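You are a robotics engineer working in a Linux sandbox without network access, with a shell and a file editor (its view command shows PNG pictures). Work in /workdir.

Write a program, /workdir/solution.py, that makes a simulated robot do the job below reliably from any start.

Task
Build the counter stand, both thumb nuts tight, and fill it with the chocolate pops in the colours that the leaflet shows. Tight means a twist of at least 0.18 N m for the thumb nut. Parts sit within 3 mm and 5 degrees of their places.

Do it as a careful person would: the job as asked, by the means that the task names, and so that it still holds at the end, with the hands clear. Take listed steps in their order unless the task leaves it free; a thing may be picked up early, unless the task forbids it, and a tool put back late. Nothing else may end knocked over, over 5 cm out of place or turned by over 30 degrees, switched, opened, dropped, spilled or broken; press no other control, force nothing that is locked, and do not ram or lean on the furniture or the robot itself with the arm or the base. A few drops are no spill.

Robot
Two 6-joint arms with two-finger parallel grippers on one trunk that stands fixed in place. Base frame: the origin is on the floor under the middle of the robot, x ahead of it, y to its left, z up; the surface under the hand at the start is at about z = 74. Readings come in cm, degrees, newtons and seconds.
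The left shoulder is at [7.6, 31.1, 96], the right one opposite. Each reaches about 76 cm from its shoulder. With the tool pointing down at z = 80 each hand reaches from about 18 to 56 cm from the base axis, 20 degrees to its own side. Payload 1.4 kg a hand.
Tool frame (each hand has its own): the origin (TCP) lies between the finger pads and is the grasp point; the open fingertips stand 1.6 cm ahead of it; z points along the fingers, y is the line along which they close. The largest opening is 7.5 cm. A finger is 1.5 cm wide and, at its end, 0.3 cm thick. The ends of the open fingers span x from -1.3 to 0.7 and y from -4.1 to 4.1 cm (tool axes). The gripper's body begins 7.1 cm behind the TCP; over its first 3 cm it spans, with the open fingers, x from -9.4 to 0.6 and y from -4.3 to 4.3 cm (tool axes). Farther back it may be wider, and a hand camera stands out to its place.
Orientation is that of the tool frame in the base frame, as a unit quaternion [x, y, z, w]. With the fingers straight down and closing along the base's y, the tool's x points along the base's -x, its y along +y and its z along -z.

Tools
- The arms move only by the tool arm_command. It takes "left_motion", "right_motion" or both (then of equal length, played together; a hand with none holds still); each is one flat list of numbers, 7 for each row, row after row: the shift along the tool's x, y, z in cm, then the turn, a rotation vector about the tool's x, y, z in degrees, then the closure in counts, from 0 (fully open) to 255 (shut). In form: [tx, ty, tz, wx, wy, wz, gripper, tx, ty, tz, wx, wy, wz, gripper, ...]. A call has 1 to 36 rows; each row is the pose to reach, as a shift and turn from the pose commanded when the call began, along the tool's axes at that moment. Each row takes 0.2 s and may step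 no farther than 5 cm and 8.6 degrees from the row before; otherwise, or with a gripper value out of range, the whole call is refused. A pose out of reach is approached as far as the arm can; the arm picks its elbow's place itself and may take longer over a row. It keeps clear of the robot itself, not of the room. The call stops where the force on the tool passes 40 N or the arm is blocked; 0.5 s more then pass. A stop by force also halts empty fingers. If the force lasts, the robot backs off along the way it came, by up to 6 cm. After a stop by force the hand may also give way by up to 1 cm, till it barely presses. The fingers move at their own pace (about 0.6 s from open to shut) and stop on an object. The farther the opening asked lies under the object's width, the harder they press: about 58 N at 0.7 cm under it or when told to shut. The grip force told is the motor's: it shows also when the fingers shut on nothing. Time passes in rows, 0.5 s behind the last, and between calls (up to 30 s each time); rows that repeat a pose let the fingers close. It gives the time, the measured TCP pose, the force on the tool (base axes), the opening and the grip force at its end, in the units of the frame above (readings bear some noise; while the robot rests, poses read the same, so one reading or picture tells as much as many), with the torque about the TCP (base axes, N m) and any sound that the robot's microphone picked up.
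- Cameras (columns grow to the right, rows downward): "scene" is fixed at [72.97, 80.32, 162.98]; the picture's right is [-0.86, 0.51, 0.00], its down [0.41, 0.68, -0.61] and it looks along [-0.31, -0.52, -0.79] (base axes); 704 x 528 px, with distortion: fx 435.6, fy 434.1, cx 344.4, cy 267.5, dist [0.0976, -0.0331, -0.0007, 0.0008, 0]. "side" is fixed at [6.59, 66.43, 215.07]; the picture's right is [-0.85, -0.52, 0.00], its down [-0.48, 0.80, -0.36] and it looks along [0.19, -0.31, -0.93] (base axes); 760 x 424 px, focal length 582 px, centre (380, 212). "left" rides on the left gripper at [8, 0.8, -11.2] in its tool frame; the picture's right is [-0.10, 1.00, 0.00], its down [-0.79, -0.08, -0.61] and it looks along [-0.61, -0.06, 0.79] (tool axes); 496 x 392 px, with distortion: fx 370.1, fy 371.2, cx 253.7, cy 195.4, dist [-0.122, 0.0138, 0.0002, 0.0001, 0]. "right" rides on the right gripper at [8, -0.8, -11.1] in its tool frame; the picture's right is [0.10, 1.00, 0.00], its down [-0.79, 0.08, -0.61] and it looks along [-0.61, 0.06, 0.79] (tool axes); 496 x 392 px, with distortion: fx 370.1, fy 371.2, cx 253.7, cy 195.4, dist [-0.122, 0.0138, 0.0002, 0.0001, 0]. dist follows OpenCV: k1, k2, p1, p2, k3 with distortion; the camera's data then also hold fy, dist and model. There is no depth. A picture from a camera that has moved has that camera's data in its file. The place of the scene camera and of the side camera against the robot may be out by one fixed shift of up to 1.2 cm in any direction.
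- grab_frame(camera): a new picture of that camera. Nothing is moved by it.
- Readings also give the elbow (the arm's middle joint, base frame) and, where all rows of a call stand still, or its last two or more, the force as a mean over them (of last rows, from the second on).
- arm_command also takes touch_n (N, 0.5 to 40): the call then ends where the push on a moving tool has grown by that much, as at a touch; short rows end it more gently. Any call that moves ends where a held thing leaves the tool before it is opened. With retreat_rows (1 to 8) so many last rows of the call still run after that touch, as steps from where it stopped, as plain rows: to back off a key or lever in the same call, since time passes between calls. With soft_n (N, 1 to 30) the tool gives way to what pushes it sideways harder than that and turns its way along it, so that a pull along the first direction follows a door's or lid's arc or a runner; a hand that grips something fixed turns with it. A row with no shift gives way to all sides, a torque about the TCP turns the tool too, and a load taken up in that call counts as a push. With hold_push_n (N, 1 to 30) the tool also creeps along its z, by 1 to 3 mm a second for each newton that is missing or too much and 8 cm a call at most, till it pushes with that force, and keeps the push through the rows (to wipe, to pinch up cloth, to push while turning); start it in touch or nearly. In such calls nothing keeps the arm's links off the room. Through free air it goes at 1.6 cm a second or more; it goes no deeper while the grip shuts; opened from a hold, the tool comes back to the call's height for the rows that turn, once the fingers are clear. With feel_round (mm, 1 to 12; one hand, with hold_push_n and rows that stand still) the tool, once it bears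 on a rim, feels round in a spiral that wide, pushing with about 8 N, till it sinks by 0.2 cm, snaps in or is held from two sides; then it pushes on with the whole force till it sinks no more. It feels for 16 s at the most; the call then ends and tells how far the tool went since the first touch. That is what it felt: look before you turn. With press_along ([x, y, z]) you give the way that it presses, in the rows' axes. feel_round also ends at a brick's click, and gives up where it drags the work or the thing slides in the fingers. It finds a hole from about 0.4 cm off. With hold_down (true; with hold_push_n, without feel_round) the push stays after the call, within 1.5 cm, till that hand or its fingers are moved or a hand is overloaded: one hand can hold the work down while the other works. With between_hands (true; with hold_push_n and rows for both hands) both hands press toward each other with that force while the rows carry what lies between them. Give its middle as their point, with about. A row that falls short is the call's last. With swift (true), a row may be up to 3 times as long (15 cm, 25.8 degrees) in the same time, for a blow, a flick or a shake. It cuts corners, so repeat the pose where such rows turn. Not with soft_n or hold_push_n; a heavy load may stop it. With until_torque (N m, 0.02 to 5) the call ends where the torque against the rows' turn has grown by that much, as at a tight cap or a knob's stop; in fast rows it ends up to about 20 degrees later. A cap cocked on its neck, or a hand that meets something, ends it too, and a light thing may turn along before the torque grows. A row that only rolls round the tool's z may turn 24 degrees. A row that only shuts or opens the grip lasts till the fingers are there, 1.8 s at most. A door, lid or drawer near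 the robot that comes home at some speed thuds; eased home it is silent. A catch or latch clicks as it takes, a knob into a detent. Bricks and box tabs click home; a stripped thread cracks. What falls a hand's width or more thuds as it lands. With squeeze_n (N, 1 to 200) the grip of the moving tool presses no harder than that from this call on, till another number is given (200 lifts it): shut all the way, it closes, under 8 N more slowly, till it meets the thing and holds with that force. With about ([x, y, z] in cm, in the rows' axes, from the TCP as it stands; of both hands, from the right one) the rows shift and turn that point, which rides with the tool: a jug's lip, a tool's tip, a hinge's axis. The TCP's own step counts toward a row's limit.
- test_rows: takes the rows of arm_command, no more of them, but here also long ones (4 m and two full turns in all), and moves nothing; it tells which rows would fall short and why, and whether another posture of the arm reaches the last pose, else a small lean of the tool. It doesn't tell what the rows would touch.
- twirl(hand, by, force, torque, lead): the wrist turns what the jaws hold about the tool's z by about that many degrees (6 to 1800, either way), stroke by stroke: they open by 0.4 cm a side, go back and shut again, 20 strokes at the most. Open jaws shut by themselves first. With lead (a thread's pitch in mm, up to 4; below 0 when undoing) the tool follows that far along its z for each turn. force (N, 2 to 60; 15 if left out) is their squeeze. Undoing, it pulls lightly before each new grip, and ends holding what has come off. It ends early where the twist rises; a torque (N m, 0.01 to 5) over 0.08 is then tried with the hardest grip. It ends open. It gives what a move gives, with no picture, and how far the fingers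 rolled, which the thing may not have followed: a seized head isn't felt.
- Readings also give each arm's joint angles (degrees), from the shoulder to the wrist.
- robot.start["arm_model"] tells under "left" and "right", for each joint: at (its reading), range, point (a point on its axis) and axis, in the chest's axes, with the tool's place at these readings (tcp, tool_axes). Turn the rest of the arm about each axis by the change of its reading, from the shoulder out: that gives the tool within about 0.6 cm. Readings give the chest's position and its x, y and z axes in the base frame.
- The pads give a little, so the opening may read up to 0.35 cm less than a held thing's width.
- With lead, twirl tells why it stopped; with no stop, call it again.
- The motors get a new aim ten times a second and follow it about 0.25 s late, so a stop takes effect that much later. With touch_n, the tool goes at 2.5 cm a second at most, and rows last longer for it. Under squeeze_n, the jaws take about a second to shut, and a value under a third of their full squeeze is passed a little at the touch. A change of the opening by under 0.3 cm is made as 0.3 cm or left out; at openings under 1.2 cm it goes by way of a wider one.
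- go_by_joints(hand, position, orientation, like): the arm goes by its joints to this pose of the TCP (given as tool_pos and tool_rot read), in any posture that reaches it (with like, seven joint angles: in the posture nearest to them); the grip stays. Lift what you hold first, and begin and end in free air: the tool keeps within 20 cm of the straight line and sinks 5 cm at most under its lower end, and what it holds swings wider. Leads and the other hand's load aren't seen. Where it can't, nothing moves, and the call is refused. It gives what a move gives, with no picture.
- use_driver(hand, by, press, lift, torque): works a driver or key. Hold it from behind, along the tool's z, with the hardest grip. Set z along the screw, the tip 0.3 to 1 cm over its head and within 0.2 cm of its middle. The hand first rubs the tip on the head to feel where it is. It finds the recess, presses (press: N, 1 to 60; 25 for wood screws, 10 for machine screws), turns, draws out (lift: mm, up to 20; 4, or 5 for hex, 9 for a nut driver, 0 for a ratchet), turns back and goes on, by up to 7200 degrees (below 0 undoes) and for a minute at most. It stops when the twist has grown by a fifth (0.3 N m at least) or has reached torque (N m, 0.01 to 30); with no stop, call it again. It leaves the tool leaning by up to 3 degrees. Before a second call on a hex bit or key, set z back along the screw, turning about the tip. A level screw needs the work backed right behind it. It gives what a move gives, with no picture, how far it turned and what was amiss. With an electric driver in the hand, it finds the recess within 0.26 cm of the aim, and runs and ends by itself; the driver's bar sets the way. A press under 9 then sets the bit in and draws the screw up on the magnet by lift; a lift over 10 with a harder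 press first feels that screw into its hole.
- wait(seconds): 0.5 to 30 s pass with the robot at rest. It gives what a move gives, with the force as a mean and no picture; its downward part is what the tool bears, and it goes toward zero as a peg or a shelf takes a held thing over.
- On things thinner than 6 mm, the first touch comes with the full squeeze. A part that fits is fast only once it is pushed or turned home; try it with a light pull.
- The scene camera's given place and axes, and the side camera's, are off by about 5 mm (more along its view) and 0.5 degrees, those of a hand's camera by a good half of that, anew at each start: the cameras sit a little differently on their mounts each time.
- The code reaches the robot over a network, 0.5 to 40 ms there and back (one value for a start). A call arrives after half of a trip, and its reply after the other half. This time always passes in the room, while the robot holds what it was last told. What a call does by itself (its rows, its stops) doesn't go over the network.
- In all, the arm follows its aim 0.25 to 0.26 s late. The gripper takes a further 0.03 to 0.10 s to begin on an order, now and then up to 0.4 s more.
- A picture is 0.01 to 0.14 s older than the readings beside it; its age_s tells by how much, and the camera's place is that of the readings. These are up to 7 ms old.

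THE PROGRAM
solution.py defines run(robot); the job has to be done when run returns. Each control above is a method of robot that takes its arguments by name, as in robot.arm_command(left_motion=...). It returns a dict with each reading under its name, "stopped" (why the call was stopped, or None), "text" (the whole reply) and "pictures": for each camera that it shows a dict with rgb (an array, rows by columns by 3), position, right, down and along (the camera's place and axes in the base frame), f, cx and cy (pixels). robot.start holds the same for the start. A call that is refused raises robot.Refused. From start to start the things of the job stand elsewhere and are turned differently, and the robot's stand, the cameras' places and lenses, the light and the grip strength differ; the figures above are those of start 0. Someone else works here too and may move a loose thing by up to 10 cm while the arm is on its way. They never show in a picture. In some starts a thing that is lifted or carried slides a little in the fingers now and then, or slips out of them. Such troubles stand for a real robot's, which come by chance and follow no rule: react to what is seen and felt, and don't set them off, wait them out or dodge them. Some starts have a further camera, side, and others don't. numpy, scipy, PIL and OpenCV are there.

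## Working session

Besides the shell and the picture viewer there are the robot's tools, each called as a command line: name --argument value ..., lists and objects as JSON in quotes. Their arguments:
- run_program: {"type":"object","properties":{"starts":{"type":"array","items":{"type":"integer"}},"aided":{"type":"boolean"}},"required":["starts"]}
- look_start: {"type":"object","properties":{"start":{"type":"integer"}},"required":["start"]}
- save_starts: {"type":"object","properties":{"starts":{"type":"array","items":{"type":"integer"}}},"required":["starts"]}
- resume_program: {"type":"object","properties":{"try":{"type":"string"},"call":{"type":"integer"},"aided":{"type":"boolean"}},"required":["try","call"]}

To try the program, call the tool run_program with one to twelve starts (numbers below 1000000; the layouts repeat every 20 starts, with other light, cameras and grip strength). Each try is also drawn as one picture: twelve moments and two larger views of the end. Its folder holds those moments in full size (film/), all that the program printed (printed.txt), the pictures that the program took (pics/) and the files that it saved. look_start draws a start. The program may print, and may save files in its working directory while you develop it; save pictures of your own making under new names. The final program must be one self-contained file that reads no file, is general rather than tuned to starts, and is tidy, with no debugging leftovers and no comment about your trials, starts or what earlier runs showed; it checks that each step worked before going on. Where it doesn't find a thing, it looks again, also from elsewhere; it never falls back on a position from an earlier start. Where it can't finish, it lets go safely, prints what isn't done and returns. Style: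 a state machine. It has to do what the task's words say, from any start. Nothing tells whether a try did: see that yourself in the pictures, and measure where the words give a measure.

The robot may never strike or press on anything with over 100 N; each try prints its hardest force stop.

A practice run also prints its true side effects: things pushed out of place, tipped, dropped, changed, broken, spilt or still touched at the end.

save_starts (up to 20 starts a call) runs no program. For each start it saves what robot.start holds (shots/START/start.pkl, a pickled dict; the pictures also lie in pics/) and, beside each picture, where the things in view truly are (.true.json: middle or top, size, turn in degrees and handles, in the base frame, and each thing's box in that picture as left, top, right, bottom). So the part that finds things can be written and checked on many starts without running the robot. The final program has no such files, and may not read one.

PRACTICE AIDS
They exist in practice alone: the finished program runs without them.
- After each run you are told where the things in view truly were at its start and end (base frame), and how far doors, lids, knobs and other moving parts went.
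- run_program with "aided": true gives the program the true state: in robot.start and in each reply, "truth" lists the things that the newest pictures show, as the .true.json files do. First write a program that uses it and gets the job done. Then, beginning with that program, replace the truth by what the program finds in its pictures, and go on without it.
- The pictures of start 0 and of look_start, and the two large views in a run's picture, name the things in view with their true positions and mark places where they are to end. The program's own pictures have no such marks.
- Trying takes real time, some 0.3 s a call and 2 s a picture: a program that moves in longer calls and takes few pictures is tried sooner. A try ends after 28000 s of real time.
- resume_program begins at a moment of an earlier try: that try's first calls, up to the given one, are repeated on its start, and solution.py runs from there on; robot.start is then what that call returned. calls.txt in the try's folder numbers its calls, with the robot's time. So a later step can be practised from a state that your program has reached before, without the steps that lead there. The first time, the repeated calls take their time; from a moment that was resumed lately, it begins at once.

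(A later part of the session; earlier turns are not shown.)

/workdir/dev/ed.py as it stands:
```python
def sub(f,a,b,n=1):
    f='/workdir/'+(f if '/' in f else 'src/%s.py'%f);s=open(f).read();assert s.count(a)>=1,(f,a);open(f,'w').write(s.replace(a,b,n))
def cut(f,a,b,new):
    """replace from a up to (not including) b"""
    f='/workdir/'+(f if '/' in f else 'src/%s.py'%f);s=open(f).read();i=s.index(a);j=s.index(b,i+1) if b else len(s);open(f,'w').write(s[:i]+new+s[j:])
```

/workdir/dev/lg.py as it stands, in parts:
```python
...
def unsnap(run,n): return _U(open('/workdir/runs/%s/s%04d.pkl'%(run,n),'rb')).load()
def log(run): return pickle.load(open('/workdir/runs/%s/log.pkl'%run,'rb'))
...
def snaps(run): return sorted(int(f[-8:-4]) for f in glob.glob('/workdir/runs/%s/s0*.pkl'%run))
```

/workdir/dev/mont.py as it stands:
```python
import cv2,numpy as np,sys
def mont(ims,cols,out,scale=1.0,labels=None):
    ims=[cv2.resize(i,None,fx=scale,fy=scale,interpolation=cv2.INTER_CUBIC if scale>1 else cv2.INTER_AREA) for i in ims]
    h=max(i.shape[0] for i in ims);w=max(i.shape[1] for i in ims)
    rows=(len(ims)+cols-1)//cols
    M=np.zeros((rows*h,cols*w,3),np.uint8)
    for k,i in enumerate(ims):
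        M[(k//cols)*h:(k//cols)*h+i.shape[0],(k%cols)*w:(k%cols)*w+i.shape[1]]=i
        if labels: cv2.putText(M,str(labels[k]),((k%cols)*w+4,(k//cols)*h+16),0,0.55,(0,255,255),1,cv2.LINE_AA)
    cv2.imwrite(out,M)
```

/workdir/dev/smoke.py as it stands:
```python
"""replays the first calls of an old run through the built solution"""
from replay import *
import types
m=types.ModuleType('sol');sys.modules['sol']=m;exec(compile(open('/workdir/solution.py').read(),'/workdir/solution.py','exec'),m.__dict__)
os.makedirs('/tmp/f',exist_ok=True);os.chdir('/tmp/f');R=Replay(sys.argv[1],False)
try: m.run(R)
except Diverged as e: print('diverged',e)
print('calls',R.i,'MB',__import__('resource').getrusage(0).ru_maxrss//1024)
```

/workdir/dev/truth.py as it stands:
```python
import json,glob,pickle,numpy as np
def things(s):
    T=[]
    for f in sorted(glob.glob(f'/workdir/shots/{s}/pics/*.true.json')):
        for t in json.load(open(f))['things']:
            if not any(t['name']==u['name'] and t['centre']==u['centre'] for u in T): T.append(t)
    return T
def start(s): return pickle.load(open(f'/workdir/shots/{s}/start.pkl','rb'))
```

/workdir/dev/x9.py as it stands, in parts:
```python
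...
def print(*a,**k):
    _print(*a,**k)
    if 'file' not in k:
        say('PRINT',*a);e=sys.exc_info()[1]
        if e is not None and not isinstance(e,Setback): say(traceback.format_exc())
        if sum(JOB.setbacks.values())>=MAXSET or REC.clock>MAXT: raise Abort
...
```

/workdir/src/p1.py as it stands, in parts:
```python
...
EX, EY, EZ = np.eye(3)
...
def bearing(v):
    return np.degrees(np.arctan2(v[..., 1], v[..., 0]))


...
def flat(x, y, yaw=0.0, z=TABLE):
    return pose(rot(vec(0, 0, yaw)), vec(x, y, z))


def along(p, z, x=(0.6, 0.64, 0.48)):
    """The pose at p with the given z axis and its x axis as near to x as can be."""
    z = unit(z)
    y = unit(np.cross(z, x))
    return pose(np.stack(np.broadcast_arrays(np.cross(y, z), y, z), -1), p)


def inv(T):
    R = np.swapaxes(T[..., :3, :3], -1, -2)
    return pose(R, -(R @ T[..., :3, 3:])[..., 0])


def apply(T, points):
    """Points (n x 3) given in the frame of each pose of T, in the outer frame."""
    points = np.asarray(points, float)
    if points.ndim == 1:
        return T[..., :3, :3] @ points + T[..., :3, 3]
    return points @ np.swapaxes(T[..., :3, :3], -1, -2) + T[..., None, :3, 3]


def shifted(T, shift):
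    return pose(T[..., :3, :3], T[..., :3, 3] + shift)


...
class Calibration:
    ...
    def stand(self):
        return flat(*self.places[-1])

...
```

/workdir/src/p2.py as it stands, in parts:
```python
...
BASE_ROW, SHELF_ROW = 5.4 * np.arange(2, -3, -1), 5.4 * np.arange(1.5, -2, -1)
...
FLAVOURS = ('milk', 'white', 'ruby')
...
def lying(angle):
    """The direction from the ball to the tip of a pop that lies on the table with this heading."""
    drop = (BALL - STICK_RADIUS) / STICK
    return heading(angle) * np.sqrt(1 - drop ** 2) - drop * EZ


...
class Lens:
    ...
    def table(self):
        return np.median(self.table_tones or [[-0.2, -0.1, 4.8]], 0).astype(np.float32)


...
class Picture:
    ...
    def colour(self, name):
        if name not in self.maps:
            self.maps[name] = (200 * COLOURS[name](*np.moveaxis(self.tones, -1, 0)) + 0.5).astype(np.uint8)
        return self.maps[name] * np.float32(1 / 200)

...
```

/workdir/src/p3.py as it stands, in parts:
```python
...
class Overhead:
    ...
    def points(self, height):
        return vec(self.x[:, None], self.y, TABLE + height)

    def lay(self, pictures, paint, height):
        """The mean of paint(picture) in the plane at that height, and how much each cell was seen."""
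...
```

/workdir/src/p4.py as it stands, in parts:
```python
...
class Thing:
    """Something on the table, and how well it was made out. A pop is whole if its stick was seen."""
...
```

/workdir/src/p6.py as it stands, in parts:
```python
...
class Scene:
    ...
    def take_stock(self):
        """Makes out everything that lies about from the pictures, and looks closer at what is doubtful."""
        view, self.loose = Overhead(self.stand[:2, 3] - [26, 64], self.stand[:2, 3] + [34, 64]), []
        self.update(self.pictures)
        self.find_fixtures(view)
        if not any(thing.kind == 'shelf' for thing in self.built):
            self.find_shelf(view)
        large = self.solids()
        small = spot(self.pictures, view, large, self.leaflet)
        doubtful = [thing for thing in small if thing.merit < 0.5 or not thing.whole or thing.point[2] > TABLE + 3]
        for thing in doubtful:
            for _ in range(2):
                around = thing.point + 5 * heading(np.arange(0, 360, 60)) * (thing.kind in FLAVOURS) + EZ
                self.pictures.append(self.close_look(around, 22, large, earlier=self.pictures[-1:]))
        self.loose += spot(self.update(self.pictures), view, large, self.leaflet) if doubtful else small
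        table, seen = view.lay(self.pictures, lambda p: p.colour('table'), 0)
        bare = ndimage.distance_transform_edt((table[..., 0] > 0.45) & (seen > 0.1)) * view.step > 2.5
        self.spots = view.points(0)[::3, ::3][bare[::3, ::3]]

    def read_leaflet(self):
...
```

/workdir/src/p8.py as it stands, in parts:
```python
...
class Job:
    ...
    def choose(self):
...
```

```bash
cd /workdir/dev; sed -n 1,30p ../src/p1*.py; python - <<'E'
from ed import *
sub('p6',"""        table, seen = view.lay(self.pictures, lambda p: p.colour('table'), 0)
        bare = ndimage.distance_transform_edt((table[..., 0] > 0.45) & (seen > 0.1)) * view.step > 2.5
        self.spots = view.points(0)[::3, ::3][bare[::3, ::3]]
""","""        self.spots = bare_spots(self.pictures, view)
""")
E
grep -n "^def \|^class " ../src/p3*.py; awk -F'[[ ]' '$2>=425 && $2<=445' ../runs/025_start192/dbg.txt | grep -v ' cam ' | cut -c1-190 | tail -32
```

```text
"""Builds the chocolate pop stand and fills it as its leaflet shows.

Lengths are in cm and angles in degrees. A pose is a 4 x 4 matrix in the robot's base frame; a
twist is a rotation vector followed by a shift. The job itself is the state machine in class Job.
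"""
from collections import Counter, namedtuple
from functools import cached_property, lru_cache, partial

import cv2
import numpy as np
from scipy import ndimage
from scipy.spatial.transform import Rotation

TABLE = 74.0
HANDS = ('left', 'right')
OTHER = {'left': 'right', 'right': 'left'}
EX, EY, EZ = np.eye(3)
RNG = np.random.default_rng(0)


class Setback(Exception):
    """A step did not work out; the state machine looks again and tries anew."""


class PoorPlan(Setback):
    """A plan does not suit a thing as it is now seen; a new plan will do."""


# ------------------------------------------------------------------------------------ geometry

5:class Overhead:
48:def rectangle(half_x, half_y, rim=1.6):
55:def woodwork(picture):
59:def match_stand(pictures, view, yaws=np.arange(-90, 90, 4)):
71:def aim_at_stand(picture, shape, stand, reach=90):
82:def match_box(pictures, view, paint, half_x, half_y, height, count=1):
94:def match_leaflet(pictures, view):
104:def nearest_views(pictures, point, count=5):
109:def agreement(fit):
115:def filling(picture, piece, T):
123:def likeness(pictures, kind, fit):
133:def find_stick(pictures, ball, flavour, directions):
153:def seek_ball(picture, flavour, T, doubt, reach):
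174:def borne_out(fit, pieces, spare=12):
180:def refit_pop(pictures, flavour, T, doubt, reach, ground=None):
193:def refit(pictures, kind, T, doubt, reach):
202:def shows_stick(picture, flavour, T):
207:def crosswise(eyes, others, point):
213:def fit_pop(pictures, flavour, ball):
230:def blobs(pictures, view):
246:def floor_under(point, solids):
252:def first_guesses(kind, point, floor):
262:def identify(pictures, kinds, point, floor):
273:def before_page(eye, point, leaflet):
280:def spot(pictures, view, solids, leaflet):
306:def read_dots(picture, T, dots):
[425 692s]   slide left aim-now [-0.12 -0.11 -0.02  0.01 -0.03 -0.16] at [55.15 18.38 85.26] F [-1.  0. -0.]
[426 693s]   gap left (np.float64(3.5999999999999996),) 3.60 0.10
[427 695s]   slide left aim-now [-0.05 -0.45 -0.01 -0.06  0.09  0.18] at [54.48 18.35 88.43] F [-2.  0. -2.]
[430 696s]  refit nut [-0.36 -0.29  0.73 -0.05  0.1   0.12] 0.80
[430 696s] SEEN nut [-0.03  0.11  0.12] tilt 0.5 0.80 True TRUE (array([  4.21, -12.42,   9.7 ]), 0, -48.0)
[430 696s] STATE screw ('nut', 4.2, -12.5)
[432 702s]   gap left (3.9, 3) 3.91 0.00
[435 708s]  refit nut [-0.    0.89  0.27  0.03  0.    0.08] 0.69
[435 708s]  NUT 0.78 (array([  4.21, -12.42,   9.7 ]), 0, -48.0)
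[436 711s]   slide left aim-now [ 0.48 -1.19 -0.2   0.99  0.18 -0.86] at [54.55 17.97 86.18] F [-0.  0.  4.]
[438 712s]  refit nut [-0.33 -0.18 -0.07  0.03 -0.    0.  ] 0.69
[438 712s]  NUT 0.78 (array([  4.21, -12.42,   9.7 ]), 0, -48.0)
[439 713s]   slide left aim-now [ 0.48 -0.72  0.42  0.58  0.26 -1.03] at [54.89 18.   86.05] F [-1.  0.  4.]
[440 714s]   slide left aim-now [ 0.17 -0.37  0.47  0.28  0.12 -0.64] at [55.02 18.07 85.96] F [-2. -1.  7.]
[441 716s]   gap left (0, 40) 0.00 0.80
[441 716s] PRINT screw: the fingers did not close on the nut
[441 716s] STATE recover ('nut', 4.2, -12.5)
[442 717s]   gap left (0.8,) 0.82 1.00
[443 719s]   slide left aim-now [-0.26  3.23 -0.37 -1.96 -0.09  1.58] at [57.35 18.17 88.42] F [-3.  1. -1.]
[444 720s]   gap left (0.4, 3) 0.48 0.10
```

```bash
cd /workdir/dev; python - <<'E'
from ed import *
sub('p1',"from scipy import ndimage\n","from scipy import ndimage\nfrom scipy.spatial import ConvexHull\n")
sub('p3',"def read_dots(picture, T, dots):",'''def bare_spots(pictures, view):
    """Points of the table that lie bare, and well back from its edges and from where the view ends."""
    table, seen = view.lay(pictures, lambda p: p.colour('table'), 0)
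    room = ndimage.distance_transform_edt(np.pad((table[..., 0] > 0.45) & (seen > 0.1), 1))[1:-1, 1:-1] * view.step
    spots = view.points(0)[::3, ::3][room[::3, ::3] > 2.5]
    edges = ConvexHull(spots[:, :2]).equations
    return spots[(spots[:, :2] @ edges[:, :2].T + edges[:, 2]).max(1) < -3.5]


def read_dots(picture, T, dots):''')
E
cat lib.py build.sh; sed -n 225,312p ../src/p3*.py
```

```text
import glob,os,sys,pickle
os.environ['OMP_NUM_THREADS']=os.environ['OPENBLAS_NUM_THREADS']='1'
for _f in sorted(glob.glob('/workdir/src/p[0-9].py')): exec(compile(open(_f).read(),_f,'exec'))
from mont import mont
import truth
np.set_printoptions(precision=2,suppress=True,linewidth=200)
cv2.setNumThreads(1)
def bgr(p,Z=1,g=.8):
    im=cv2.cvtColor(np.clip((p.rgb/255.)**g*255,0,255).astype(np.uint8),cv2.COLOR_RGB2BGR)
    return cv2.resize(im,None,fx=Z,fy=Z,interpolation=cv2.INTER_CUBIC)
def dots(im,uv,col,Z=1,r=1):
    for u in np.reshape(uv,(-1,2)): cv2.circle(im,tuple(int(v) for v in ((u+.5)*Z-.5)*16),r*12,col,-1,cv2.LINE_AA,4)
def draw(im,p,shape,T,Z=1,col=(0,0,255)):
    for piece in shape:
        P,N=outline(piece,T,p.eye);s=p.sees(P);dots(im,p.project(P[s]),col,Z);dots(im,p.project(P[~s]),(255,0,255),Z)
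def rd(r,h): return pose(Rotation.from_quat(r[h+'_tool_rot']).as_matrix(),r[h+'_tool_pos'])
#!/bin/bash
cd /workdir; cat src/p[0-9].py > solution.py
for f in "$@"; do cat dev/$f.py >> solution.py; done
python -m py_compile solution.py && wc -l solution.py
SMALL = {'pillar': (1.2, (1.5, 2.8, 4.1)), 'nut': (1.4, (1.5, 2.8, 9.6)),
         **{flavour: (BALL, (1.5, 2.8, 4.1, 6.0, 8.2, 9.6)) for flavour in FLAVOURS}}
LOOKALIKES = ('pillar', 'milk')


def blobs(pictures, view):
    """Round patches in the colours of the small kinds, as kind and point, the best borne out first."""
    found = []
    for height in SMALL['milk'][1]:
        kinds = [kind for kind in SMALL if height in SMALL[kind][1]]
        colours, seen = view.lay(pictures, lambda p: np.dstack([p.colour(SHAPES[k][0].colour) for k in kinds]), height)
        for kind, colour in zip(kinds, np.moveaxis(colours, -1, 0)):
            disc = view.stencil(lambda x, y: np.hypot(x, y) < SMALL[kind][0] - 0.2, 4)
            ring = view.stencil(lambda x, y: np.abs(np.hypot(x, y) - SMALL[kind][0] - 1.2) < 0.5, 4)
            score = cv2.filter2D(np.ascontiguousarray(colour), -1, disc / disc.sum() - ring / ring.sum())
            peaks = (score > 0.22) & (score == ndimage.maximum_filter(score, int(2.4 / view.step) | 1))
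            ranks = score[peaks] * np.minimum(seen[peaks], 4) ** 0.5 * (1 if height == BALL else 0.7)
            found += [(rank, kind, point) for rank, point in zip(ranks, view.points(height)[peaks])]
    return [blob[1:] for blob in sorted(found, key=lambda blob: -blob[0])]


def floor_under(point, solids):
    """The height of whatever lies under a point."""
    heights = np.arange(TABLE, point[2], 0.1)
    return heights[clearance(vec(*point[:2], heights, 0)[:, None], solids, 0) < 0].max(initial=TABLE)


def first_guesses(kind, point, floor):
    """Poses that a small thing about a point may have, with their doubt and a handicap."""
    if kind in FLAVOURS:
        return [(pose(p=point), spread([0.01] * 3, [0.8, 0.8, 0.25 if point[2] < TABLE + 2 else 0.7]), 0)]
    radius, half = ROUND[kind]
    return [(flat(*point[:2], 0, floor + half), spread([0.3, 0.3, 0.01], [0.8, 0.8, 0.25]), 0)] + [
        (along([*point[:2], floor + radius], heading(yaw)), spread([1, 1, 15], [0.8, 0.8, 0.25]), 0.12)
        for yaw in range(105, 270, 30)]


def identify(pictures, kinds, point, floor):
    """The thing of one of the kinds that best suits the pictures about a point."""
    options = [(handicap, kind, T, doubt) for kind in kinds for T, doubt, handicap in first_guesses(kind, point, floor)]
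    best = Thing(None, None, -1)
    for handicap, kind, T, doubt in sorted(options, key=lambda option: option[0]):
        if not handicap or best.merit < 0.5:
            fit = fit_thing(pictures, SHAPES[kind][:1], T, doubt, 12)
            best = max(best, Thing(kind, fit.pose, likeness(pictures, kind, fit) - handicap), key=lambda thing: thing.merit)
    return best


def before_page(eye, point, leaflet):
    """Whether a point, seen from the eye, has the leaflet's drawings behind it."""
    a, b = apply(inv(leaflet @ PAGE), [eye, point])
    _, y, z = a + (b - a) * a[0] / (a[0] - b[0])
    return a[0] < b[0] and abs(y) < 20.5 and 1 < z < 30


def spot(pictures, view, solids, leaflet):
    """The small things that the pictures show, apart from the solids and from what is drawn on the leaflet."""
    things, bodies = [], []
    for kind, point in blobs(pictures, view):
        if distance(point, solids + bodies) < 0.5:
            continue
        showing = [p for p in nearest_views(pictures, point, 8) if in_sight(p.eye[None], point[None], solids, 0).all()
                   and in_sight(np.array([p.eye, 2 * point - p.eye]), point[None], bodies, 0.3).all()][:5]
        telling = [p for p in showing if not before_page(p.eye, point, leaflet)]
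        ball = Piece(np.zeros((1, 3)), 1.2, SHAPES[kind][0].colour, None, 0.3)
        if not telling or np.mean([filling(p, ball, pose(p=point)) for p in telling]) < 0.3:
            continue
        floor = floor_under(point, solids)
        thing = identify(showing, LOOKALIKES if kind in LOOKALIKES else [kind], point, floor)
        if thing.merit > 0.3 and distance(thing.point, solids + bodies) > 0.6:
            if thing.kind in FLAVOURS:
                thing.pose, thing.whole = fit_pop(nearest_views(pictures, thing.point) or showing, thing.kind, thing.point)
            if thing.kind in LOOKALIKES and not thing.whole:
                pillar = identify(showing, ['pillar'], point, floor)
                thing = pillar if pillar.merit > max(0.7 * thing.merit, 0.3) else thing
            if distance(thing.point, bodies) > 0:
                things.append(thing)
                bodies += thing.solids[:1]
    return things


def bare_spots(pictures, view):
    """Points of the table that lie bare, and well back from its edges and from where the view ends."""
    table, seen = view.lay(pictures, lambda p: p.colour('table'), 0)
    room = ndimage.distance_transform_edt(np.pad((table[..., 0] > 0.45) & (seen > 0.1), 1))[1:-1, 1:-1] * view.step
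    spots = view.points(0)[::3, ::3][room[::3, ::3] > 2.5]
    edges = ConvexHull(spots[:, :2]).equations
    return spots[(spots[:, :2] @ edges[:, :2].T + edges[:, 2]).max(1) < -3.5]
```

```bash
cd /workdir/dev; cat dry.py; cat mkw.py | head -30
```

```text
"""dry run of the built solution.py with a kinematic mock robot and perfect sight"""
import sys,os,types,time
import pl,truth,numpy as np
def dry(k):
    m=types.ModuleType('sol');sys.modules['sol']=m;exec(compile(open('/workdir/solution.py').read(),'/workdir/solution.py','exec'),m.__dict__)
    d='/tmp/dry%d'%k;os.makedirs(d,exist_ok=True);os.chdir(d);os.system('rm -f %s/*'%d);m.overlay=lambda *a:None;m.snap=lambda *a:None
    S,things=pl.world(k);things=[m.Thing(t.kind,t.pose) for t in things];J=[];start=truth.start(k)
    class Mock:
        Refused=KeyError
        def __init__(s): s.start=start;s.r={a:b for a,b in start.items() if a!='pictures'};s.r['stopped']=None;s.r['text']='';s.wound=0
        def wait(s,seconds): s.r['clock']+=seconds;return dict(s.r)
        def grab_frame(s,camera): return dict(s.r,pictures={camera:start['pictures'][camera]})
        def arm_command(s,**a):
            h=[h for h in m.HANDS if h+'_motion' in a][0];rows=np.reshape(a[h+'_motion'],(-1,7));j=J[0]
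            P=m.pose(m.rot(np.vstack([np.zeros(3),rows[:,3:6]])),np.vstack([np.zeros(3),rows[:,:3]]));t=m.twist_to(P[:-1],P[1:])
            assert m.norm(t[:,3:]).max()<=5 and m.norm(t[:,:3]).max()<=8.6,'step'
            T=pl.rd(s.r,h)@P[-1];s.r[h+'_tool_pos']=T[:3,3];s.r[h+'_tool_rot']=m.Rotation.from_matrix(T[:3,:3]).as_quat();s.r['clock']+=.2*len(rows)+.5
            nut=j.slot in j.scene.mounted and j.slot.kind=='nut';g=rows[-1,6]
            s.r[h+'_finger_gap']=(2.8 if nut else j.plan.width-.1) if g==255 else (253-g)*.0301
            if nut and g==255: s.wound+=m.norm(rows[-1,3:6])
            if not nut: s.wound=0
            s.r[h+'_moment']=[0,0,.04+.045*max(s.wound-600,0)*(g==255)];return dict(s.r)
    init=m.Job.__init__;m.Job.__init__=lambda j,r:(J.append(j),init(j,r))[1]
    def first(j):
        for h in m.HANDS: j.rig.set_gap(h,m.SHUT);j.rig.picture(h)
        j.scene.calibration.new_place(20,np.array([S[0,3],S[1,3],m.bearing(S[:3,0])]));j.scene.loose=[t for t in things if t.kind in m.SMALL or t.kind=='shelf']
        j.scene.fixtures=[t for t in things if t not in j.scene.loose];j.scene.leaflet=[t.pose for t in things if t.kind=='leaflet'][0]
        j.scene.spots=m.grid(np.arange(-16,18,1.5),np.arange(-55,55,1.5),[m.TABLE])+S[:3,3]*[1,1,0];return j.survey
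    m.Job.start=first;m.Scene.sweep=m.Scene.take_stock=m.Scene.find_stand=lambda *a:None
    m.Scene.read_leaflet=lambda s:'ruby milk white ruby milk white ruby milk white'.split()
    m.Scene.register=lambda s,p,*a:setattr(p,'on_stand',m.inv(s.stand)@p.camera)
    m.shows_stick=lambda p,f,T:m.angle_between(p.eye-T[:3,3],T[:3,2])>30;m.refit=lambda P,kind,T,*a:(T,.9);nh=m.Hands.nut_height;m.Hands.nut_height=lambda *a:nh(*a)*0
    dr=m.Hands.drag
    def drag(H,t,s):
        dr(H,t,s);t.pose=m.along(t.point,-m.lying(m.bearing(m.apply(s.first,1.6*m.EZ)+s.shift-t.point))) if t.kind in m.FLAVOURS else m.shifted(t.pose,.7*s.shift)
    m.Hands.drag=drag
    t0=time.time();r=Mock();m.run(r);print(k,'robot s %.0f cpu %.0f'%(r.r['clock'],time.time()-t0))
for k in sys.argv[1:]: dry(int(k))
from lib import *
def over(st,view,h,shift):
    out=[]
    for c in('scene','side'):
        if c not in st['pictures']: continue
        d=st['pictures'][c];L=Lens(d);L.learn_table(d['rgb']);C=pose(np.column_stack([d['right'],d['down'],d['along']]),d['position'])
        uv=L.project(apply(inv(C),view.points(h)+shift.get(c,0))).astype(np.float32);t=tones(d['rgb'],.5)
        loc=L.project(apply(inv(C),np.array(grid(np.arange(30,65,2),np.arange(-20,50,2),[TABLE]))));tt=sample(t,loc);g=(tt[:,0]<-.08)&(tt[:,2]>3.8)
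        t=t-np.median(tt[g],0);r,b,v=np.moveaxis(t,-1,0);seen=sample(np.ones(t.shape[:2],np.float32),uv)
        f=lambda m:sample(m.astype(np.float32),uv)
        out.append((c,f((v>.15)&(r>.08)&(r<.33)&(b>-.15)),f(COLOURS['table'](r,b,v)),f(COLOURS['wood'](r,b,v))))
    return out
W={}
for k in range(20):
    st=truth.start(k);T=truth.things(k);b=[t for t in T if t['name']=='stand base'][0];S=flat(*b['centre'][:2],b['yaw']+90)
    view=Overhead(S[:2,3]-[26,64],S[:2,3]+[40,64],.4);shift={}
    for c,p,t,w in over(st,view,BASE_TOP,{}):
        s,B=view.match(w-t,rectangle(7,15,2.5),20,[bearing(S[:3,0])]);d=B[:3,3]-S[:3,3];shift[c]=d*(norm(d)<3)
    O=over(st,view,2.6,shift);ev=sum(p-t for c,p,t,w in O)/len(O);blocks=[]
    for sg in(1,-1):
        e=np.where((sg*(view.y-S[1,3])>17)&(view.x[:,None]<S[0,3]+19),ev,-1);blocks.append(view.match(e,rectangle(4.8,12.5),16,np.arange(75,106,1.5)))
    O=over(st,view,.2,shift);ev=sum(p-t for c,p,t,w in O if c=='side' or len(O)==1)
    def edge(x,y):
        page,flank=(x>.2)&(abs(y)<20.5),(abs(y)>22)&(abs(y)<26)&(x>-2.5)
        return 1.*(page&(x<1.4))-((x<-.5)&(x>-2)&(abs(y)<22)|flank&(x<.5))
    lf=view.match(np.where(view.x[:,None]>S[0,3]+14,ev,0),edge,30,np.arange(-20,20,1.5))
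    W[k]=dict(blocks=[B for s,B in blocks],leaflet=lf[1]);tb=[t for t in T if 'block' in t['name']]
    d=lambda s,B:'%.2f(%.1f,%.1f,%.0f)'%(s,*(B[:2,3]-S[:2,3]),bearing(B[:3,0]))
    print(k,[c for c,*_ in O],[d(*x) for x in blocks],[(np.array(t['centre'][:2])-S[:2,3]).round(1).tolist() for t in tb],'leaflet',d(*lf),'yaw',b['yaw']+90)
pickle.dump(W,open('worlds.pkl','wb'))
```

```bash
cd /workdir/dev; cat > seq.py <<'E'
from lg import *
import time
for run in sorted(glob.glob('/workdir/runs/02[45]_start*'))[int(sys.argv[1])::2]:
    run=os.path.basename(run);L=log(run);s=snaps(run);j=unsnap(run,s[1]);j.rig.reply=[r for r in L[:s[1]+1] if 'left_tool_pos' in r[2]][-1][2];sc=j.scene
    sp=sc.spots;S=sc.stand[:3,3];sp=sp[(abs(sp[:,1]-S[1])<61.5)&(sp[:,0]>S[0]-23.5)];e=ConvexHull(sp[:,:2]).equations;sc.spots=sp[(sp[:,:2]@e[:,:2].T+e[:,2]).max(1)<-3.5]
    del L;out=[];t0=time.time();j.planner.tried=[]
    for _ in range(40):
        try: st=j.choose().__name__
        except Setback as e: out.append('!%s!'%e);j.setbacks[j.slot]+=4;continue
        t=j.thing
        if st=='check': break
        if st=='screw': j.done.add(j.slot)
        elif st=='drag':
            k=j.plan;j.drags[t.kind]+=1;t.pose=along(t.point,-lying(bearing(apply(k.first,1.6*EZ)+k.shift-t.point))) if t.kind in FLAVOURS else shifted(t.pose,.7*k.shift);out.append('D')
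        else:
            sc.loose.remove(t)
            if j.resting: sc.loose.append(Thing(t.kind,j.plan.target));out.append('R%.0f'%j.plan.merit)
            else:
                sc.mounted[j.slot]=Thing(t.kind,inv(sc.stand)@j.plan.target);out.append('%s%.0f'%(t.kind[0],j.plan.merit))
                if t.kind!='nut': j.done.add(j.slot)
    print(run[-3:],len(j.done),' '.join(out),'| had',open('/workdir/runs/%s/dbg.txt'%run).read().count(' relay '),'%.0fs'%(time.time()-t0),flush=True)
E
(python seq.py 0 > /tmp/q0 2>&1 & python seq.py 1 > /tmp/q1 2>&1; wait); cat /tmp/q0 /tmp/q1
```

```text
Traceback (most recent call last):
  File "/workdir/dev/seq.py", line 8, in <module>
    try: st=j.choose().__name__
            ~~~~~~~~^^
  File "/workdir/src/p8.py", line 132, in choose
    for thing in self.awkward:
                 ^^^^^^^^^^^^
AttributeError: 'Job' object has no attribute 'awkward'
Traceback (most recent call last):
  File "/workdir/dev/seq.py", line 8, in <module>
    try: st=j.choose().__name__
            ~~~~~~~~^^
  File "/workdir/src/p8.py", line 132, in choose
    for thing in self.awkward:
                 ^^^^^^^^^^^^
AttributeError: 'Job' object has no attribute 'awkward'
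```

```bash
cd /workdir/dev; sed -i "s/j.planner.tried=\[\]/j.planner.tried=[];j.awkward=getattr(j,'awkward',None) or getattr(j,'endangered',[])/" seq.py; (python seq.py 0 > /tmp/q0 2>&1 & python seq.py 1 > /tmp/q1 2>&1; wait); cat /tmp/q0 /tmp/q1
```

```text
160 14 p41 p40 s40 n36 n34 r40 w35 m35 r30 w29 m35 r13 R47 w37 m34 | had 1 17s
162 14 D R42 R48 p39 p38 s34 n35 n33 r36 w36 m37 r36 w34 m33 R41 r36 w33 m21 | had 5 22s
166 14 p40 p36 s39 n36 n36 r37 r35 w31 m27 w35 m24 R45 m37 R44 w36 r21 | had 2 20s
171 14 p41 p39 s40 n36 n25 r37 r17 w32 m34 w27 m35 m26 R44 w37 R44 r37 | had 2 32s
176 14 p41 p41 s32 n36 n33 r35 r33 m36 w36 m32 w35 R45 w37 R45 m35 R44 r35 | had 2 38s
178 14 p40 p40 s39 n36 n35 r36 w36 m31 r31 w30 m30 r27 w18 m23 | had 0 12s
182 14 R48 D R42 p39 p38 s34 n35 n33 r36 w36 m37 r36 w34 m33 R39 r32 w33 m23 | had 2 23s
184 14 p39 p39 s39 n36 n35 r35 w35 m39 r32 w34 m33 r32 w33 m31 | had 0 15s
186 14 p40 p36 s39 n36 n36 r37 r35 w30 m27 w35 m24 R44 m37 R45 w35 r23 | had 2 31s
188 14 D R37 p38 p29 s35 n35 n33 r35 w35 m36 r31 w30 R43 m37 r32 R47 m37 R38 w30 | had 4 31s
192 14 R41 p41 p40 s40 n36 n35 r31 w34 m36 r26 w30 m33 r26 R42 m37 R44 w35 | had 3 25s
194 14 D R-56 p40 p40 s39 n36 n34 r30 w32 R48 r37 m33 w31 m26 R46 m36 r29 w11 | had 2 28s
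161 14 p40 p39 s38 n36 n34 r34 w35 m35 r31 w3 m34 r24 R44 w36 m34 | had 1 16s
163 14 p40 p39 s40 n36 n32 r37 r34 w28 m37 w25 m32 R45 m37 R45 w37 r30 | had 1 22s
169 14 R43 p38 p38 s23 n35 n34 r36 w39 m36 r35 w33 m27 r33 R42 w33 R42 m36 | had 3 21s
172 14 p41 p40 s39 n36 n35 r31 w32 m30 r26 w30 R44 m37 r27 R43 m37 R44 w34 | had 3 25s
177 14 R46 D D p40 p39 s35 n35 n34 r35 w39 m35 r30 w31 m26 R-56 r25 w30 R39 m36 | had 2 29s
179 14 p40 p40 s38 n35 n35 r36 w35 m37 r30 w32 m27 r30 w17 m29 | had 0 15s
183 14 p40 p39 s40 n36 n32 r37 r34 w26 m37 w25 m33 R45 m35 R45 w36 r30 | had 2 26s
185 14 R37 p40 p40 s39 n35 n36 r35 m36 w11 r31 m37 R45 w36 R49 r37 m32 R44 w34 | had 4 35s
187 14 p40 p39 s38 n34 n35 r37 w35 m34 r35 m33 w34 r35 R46 w37 m29 | had 1 16s
190 14 R48 p40 p39 s37 n36 n35 r36 w35 m34 r32 m34 w37 r32 w23 m31 | had 1 16s
193 14 p40 p38 s40 n36 n33 r34 r25 w37 m28 w18 m28 m22 R45 w37 R43 r36 | had 3 24s
195 14 p40 p39 s38 n35 n35 r32 w39 m39 r12 w37 m35 r23 w30 m34 | had 0 14s
```

```bash
cd /workdir/dev; cat > tmp.py <<'E'
from lg import *
from collections import Counter
tl=Counter()
for run in sorted(glob.glob('/workdir/runs/025_start*')):
    run=os.path.basename(run);L=log(run);T=[r[2]['truth'] for r in L if r[2].get('truth')][-1]
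    base=[t for t in T if t['name']=='stand base'][0];S=flat(*base['centre'][:2],base['yaw']+90)
    for t in T: tl[t['name'].split()[-1],t['tilt']]+=1
    if run.endswith('4'):
        for t in T: print(t['name'],apply(inv(S),np.array(t['centre'],float)).round(2),t['tilt'],{k:v for k,v in t.items() if k not in('name','centre','size','tilt','yaw','box')})
print(sorted(tl.items()))
E
python tmp.py; ls /workdir/runs/025_start184 | grep -v '^d[0-9]\|^s[0-9]'; cat /workdir/runs/025_start184/printed.txt | tail
```

```text
stand base [-0.   0.   4.7] 0 {'foot_top_z': [74.0, 83.4]}
stand shelf [ 4.2  -0.03  8.6 ] 0 {'foot_top_z': [81.2, 84.0]}
wooden pillar [ 4.18 12.47  4.7 ] 0 {'foot_top_z': [76.2, 81.2]}
wooden pillar [  4.12 -12.43   4.7 ] 0 {'foot_top_z': [76.2, 81.2]}
milk chocolate pop [-4.19 10.63  6.7 ] 3 {'foot_top_z': [76.1, 85.2]}
white chocolate pop [ 3.95 -3.03 12.6 ] 6 {'foot_top_z': [82.0, 91.3]}
ruby chocolate pop [ 4.25 -8.53 12.6 ] 6 {'foot_top_z': [82.0, 91.3]}
milk chocolate pop [ 4.65  2.68 12.6 ] 6 {'foot_top_z': [82.0, 91.3]}
white chocolate pop [-3.89  5.33  6.7 ] 5 {'foot_top_z': [76.1, 85.3]}
ruby chocolate pop [-4.    0.03  6.7 ] 4 {'foot_top_z': [76.1, 85.2]}
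milk chocolate pop [-3.91 -5.47  6.6 ] 6 {'foot_top_z': [76.0, 85.3]}
white chocolate pop [ -4.61 -10.68   6.6 ] 6 {'foot_top_z': [76.0, 85.3]}
ruby chocolate pop [ 4.56  7.88 12.6 ] 6 {'foot_top_z': [82.0, 91.3]}
thumb nut [ 4.18 12.47  9.  ] 0 {'foot_top_z': [82.2, 83.8]}
thumb nut [  4.22 -12.53   9.  ] 0 {'foot_top_z': [82.2, 83.8]}
drying block [ 2.16 36.94  1.3 ] 0 {'foot_top_z': [74.0, 76.6]}
stand base [0.  0.  4.7] 0 {'foot_top_z': [74.0, 83.4]}
stand shelf [4.2  0.07 8.6 ] 0 {'foot_top_z': [81.2, 84.0]}
wooden pillar [  4.12 -12.53   4.7 ] 0 {'foot_top_z': [76.2, 81.2]}
wooden pillar [ 4.28 12.58  4.7 ] 0 {'foot_top_z': [76.2, 81.2]}
milk chocolate pop [-4.01 -5.07  6.6 ] 6 {'foot_top_z': [76.0, 85.3]}
white chocolate pop [ -3.91 -10.87   6.6 ] 6 {'foot_top_z': [76.0, 85.3]}
ruby chocolate pop [ 4.55  8.38 12.6 ] 6 {'foot_top_z': [82.0, 91.3]}
milk chocolate pop [ 4.05  3.17 12.6 ] 6 {'foot_top_z': [82.0, 91.3]}
white chocolate pop [ 4.15 -3.03 12.6 ] 6 {'foot_top_z': [82.0, 91.3]}
ruby chocolate pop [ 4.13 -7.63 12.6 ] 6 {'foot_top_z': [82.0, 91.2]}
milk chocolate pop [-4.49 10.62  6.6 ] 6 {'foot_top_z': [76.0, 85.3]}
white chocolate pop [-4.    5.53  6.7 ] 3 {'foot_top_z': [76.1, 85.2]}
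ruby chocolate pop [-3.9   0.03  6.6 ] 5 {'foot_top_z': [76.1, 85.2]}
thumb nut [  4.12 -12.53   9.  ] 0 {'foot_top_z': [82.2, 83.8]}
thumb nut [ 4.28 12.48  9.  ] 0 {'foot_top_z': [82.2, 83.8]}
drying block [-2.96 32.25  1.3 ] 0 {'foot_top_z': [74.0, 76.6]}
[(('base', 0), 12), (('block', 0), 8), (('nut', 0), 24), (('pillar', 0), 24), (('pop', 2), 4), (('pop', 3), 6), (('pop', 4), 8), (('pop', 5), 18), (('pop', 6), 70), (('pop', 80), 1), (('pop', 139), 1), (('rest', 0), 3), (('shelf', 0), 12), (('wall', 0), 1)]
calls.txt
cases.pkl
dbg.txt
film
film.png
log.pkl
pics
printed.txt
route0014.pkl
route0015.pkl
solution.py
The stand is built and filled.
```

```bash
cd /workdir/dev; cat > tmp.py <<'E'
from lg import *
for run in ['025_start184','025_start187']:
    L=log(run);ser={};clock=0
    for r in L:
        clock=r[2].get('clock',clock);T=r[2].get('truth')
        if not T: continue
        b=[t for t in T if t['name']=='stand base']
        if not b: continue
        S=flat(*b[0]['centre'][:2],b[0]['yaw']+90)
        for t in T:
            if 'pop' in t['name']:
                x,y,z=apply(inv(S),np.array(t['centre'],float))
                if abs(abs(x)-4.2)<1 and abs(y)<12 and abs(z-(12.6 if x>0 else 6.65))<.2:
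                    key=(int(np.sign(x)),int(np.argmin(np.abs((SHELF_ROW if x>0 else BASE_ROW)-y))));s=ser.setdefault(key,[])
                    if not s or s[-1][1]!=t['tilt']: s.append((int(clock),t['tilt']))
    for k,s in ser.items(): print(k,[(c-s[0][0],t) for c,t in s],'end',int(clock-s[0][0]))
E
python tmp.py; grep -n "STICK\b.*=\|SOCKET.*=" ../src/p2.py
```

```text
(1, 3) [(0, 1), (15, 4), (89, 6)] end 571
(1, 2) [(0, 0), (14, 1), (15, 3), (17, 4), (121, 5), (130, 6)] end 494
(1, 1) [(0, 0), (1, 1), (5, 2), (6, 5), (138, 6)] end 426
(1, 0) [(0, 1), (2, 2), (3, 3), (7, 5), (8, 6)] end 371
(-1, 4) [(0, 1), (12, 2), (13, 5), (129, 6)] end 288
(-1, 3) [(0, 1), (1, 2), (3, 3), (5, 4), (7, 5), (72, 6)] end 223
(-1, 2) [(0, 1), (2, 2), (14, 3), (110, 4)] end 161
(-1, 1) [(0, 1), (2, 2), (3, 3), (12, 5)] end 104
(-1, 0) [(0, 1), (2, 2), (7, 3)] end 48
(1, 3) [(0, 0), (1, 1), (152, 2), (153, 3), (154, 5), (240, 6)] end 695
(1, 2) [(0, 1), (2, 0), (3, 2), (6, 3), (163, 4), (256, 5), (322, 6)] end 626
(1, 1) [(0, 1), (2, 0), (10, 1), (14, 6)] end 544
(1, 0) [(0, 1), (12, 2), (14, 5)] end 464
(-1, 3) [(0, 1), (1, 0), (3, 1), (12, 0), (15, 4), (82, 5)] end 382
(-1, 4) [(0, 0), (3, 1), (4, 2), (10, 3), (11, 4), (88, 5)] end 302
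(-1, 2) [(0, 2), (13, 3), (14, 6)] end 224
(-1, 1) [(0, 0), (2, 1), (14, 2), (15, 6)] end 105
(-1, 0) [(0, 1), (2, 2), (6, 3)] end 47
21:BASE_TOP, SOCKET, ROD_TOP = 2.2, 1.8, 9.4
26:BALL, STICK, STICK_RADIUS = 1.5, 7.4, 0.22
```

```bash
cd /workdir/dev; python lint.py 130; ./build.sh dbg x9; (python dry.py 8 > /tmp/q0 2>&1 & python smoke.py 018_start125 > /tmp/q1 2>&1; wait); tail -3 /tmp/q0 /tmp/q1
```

```text
2536 lines; over 130 : 0 max 130
2669 solution.py
tail: option used in invalid context -- 3
```

```bash
tail -n 3 /tmp/q0; tail -n 3 /tmp/q1
```

```text
The stand is built and filled.
8 robot s 956 cpu 56
diverged call 38 differs
calls 38 MB 170
```

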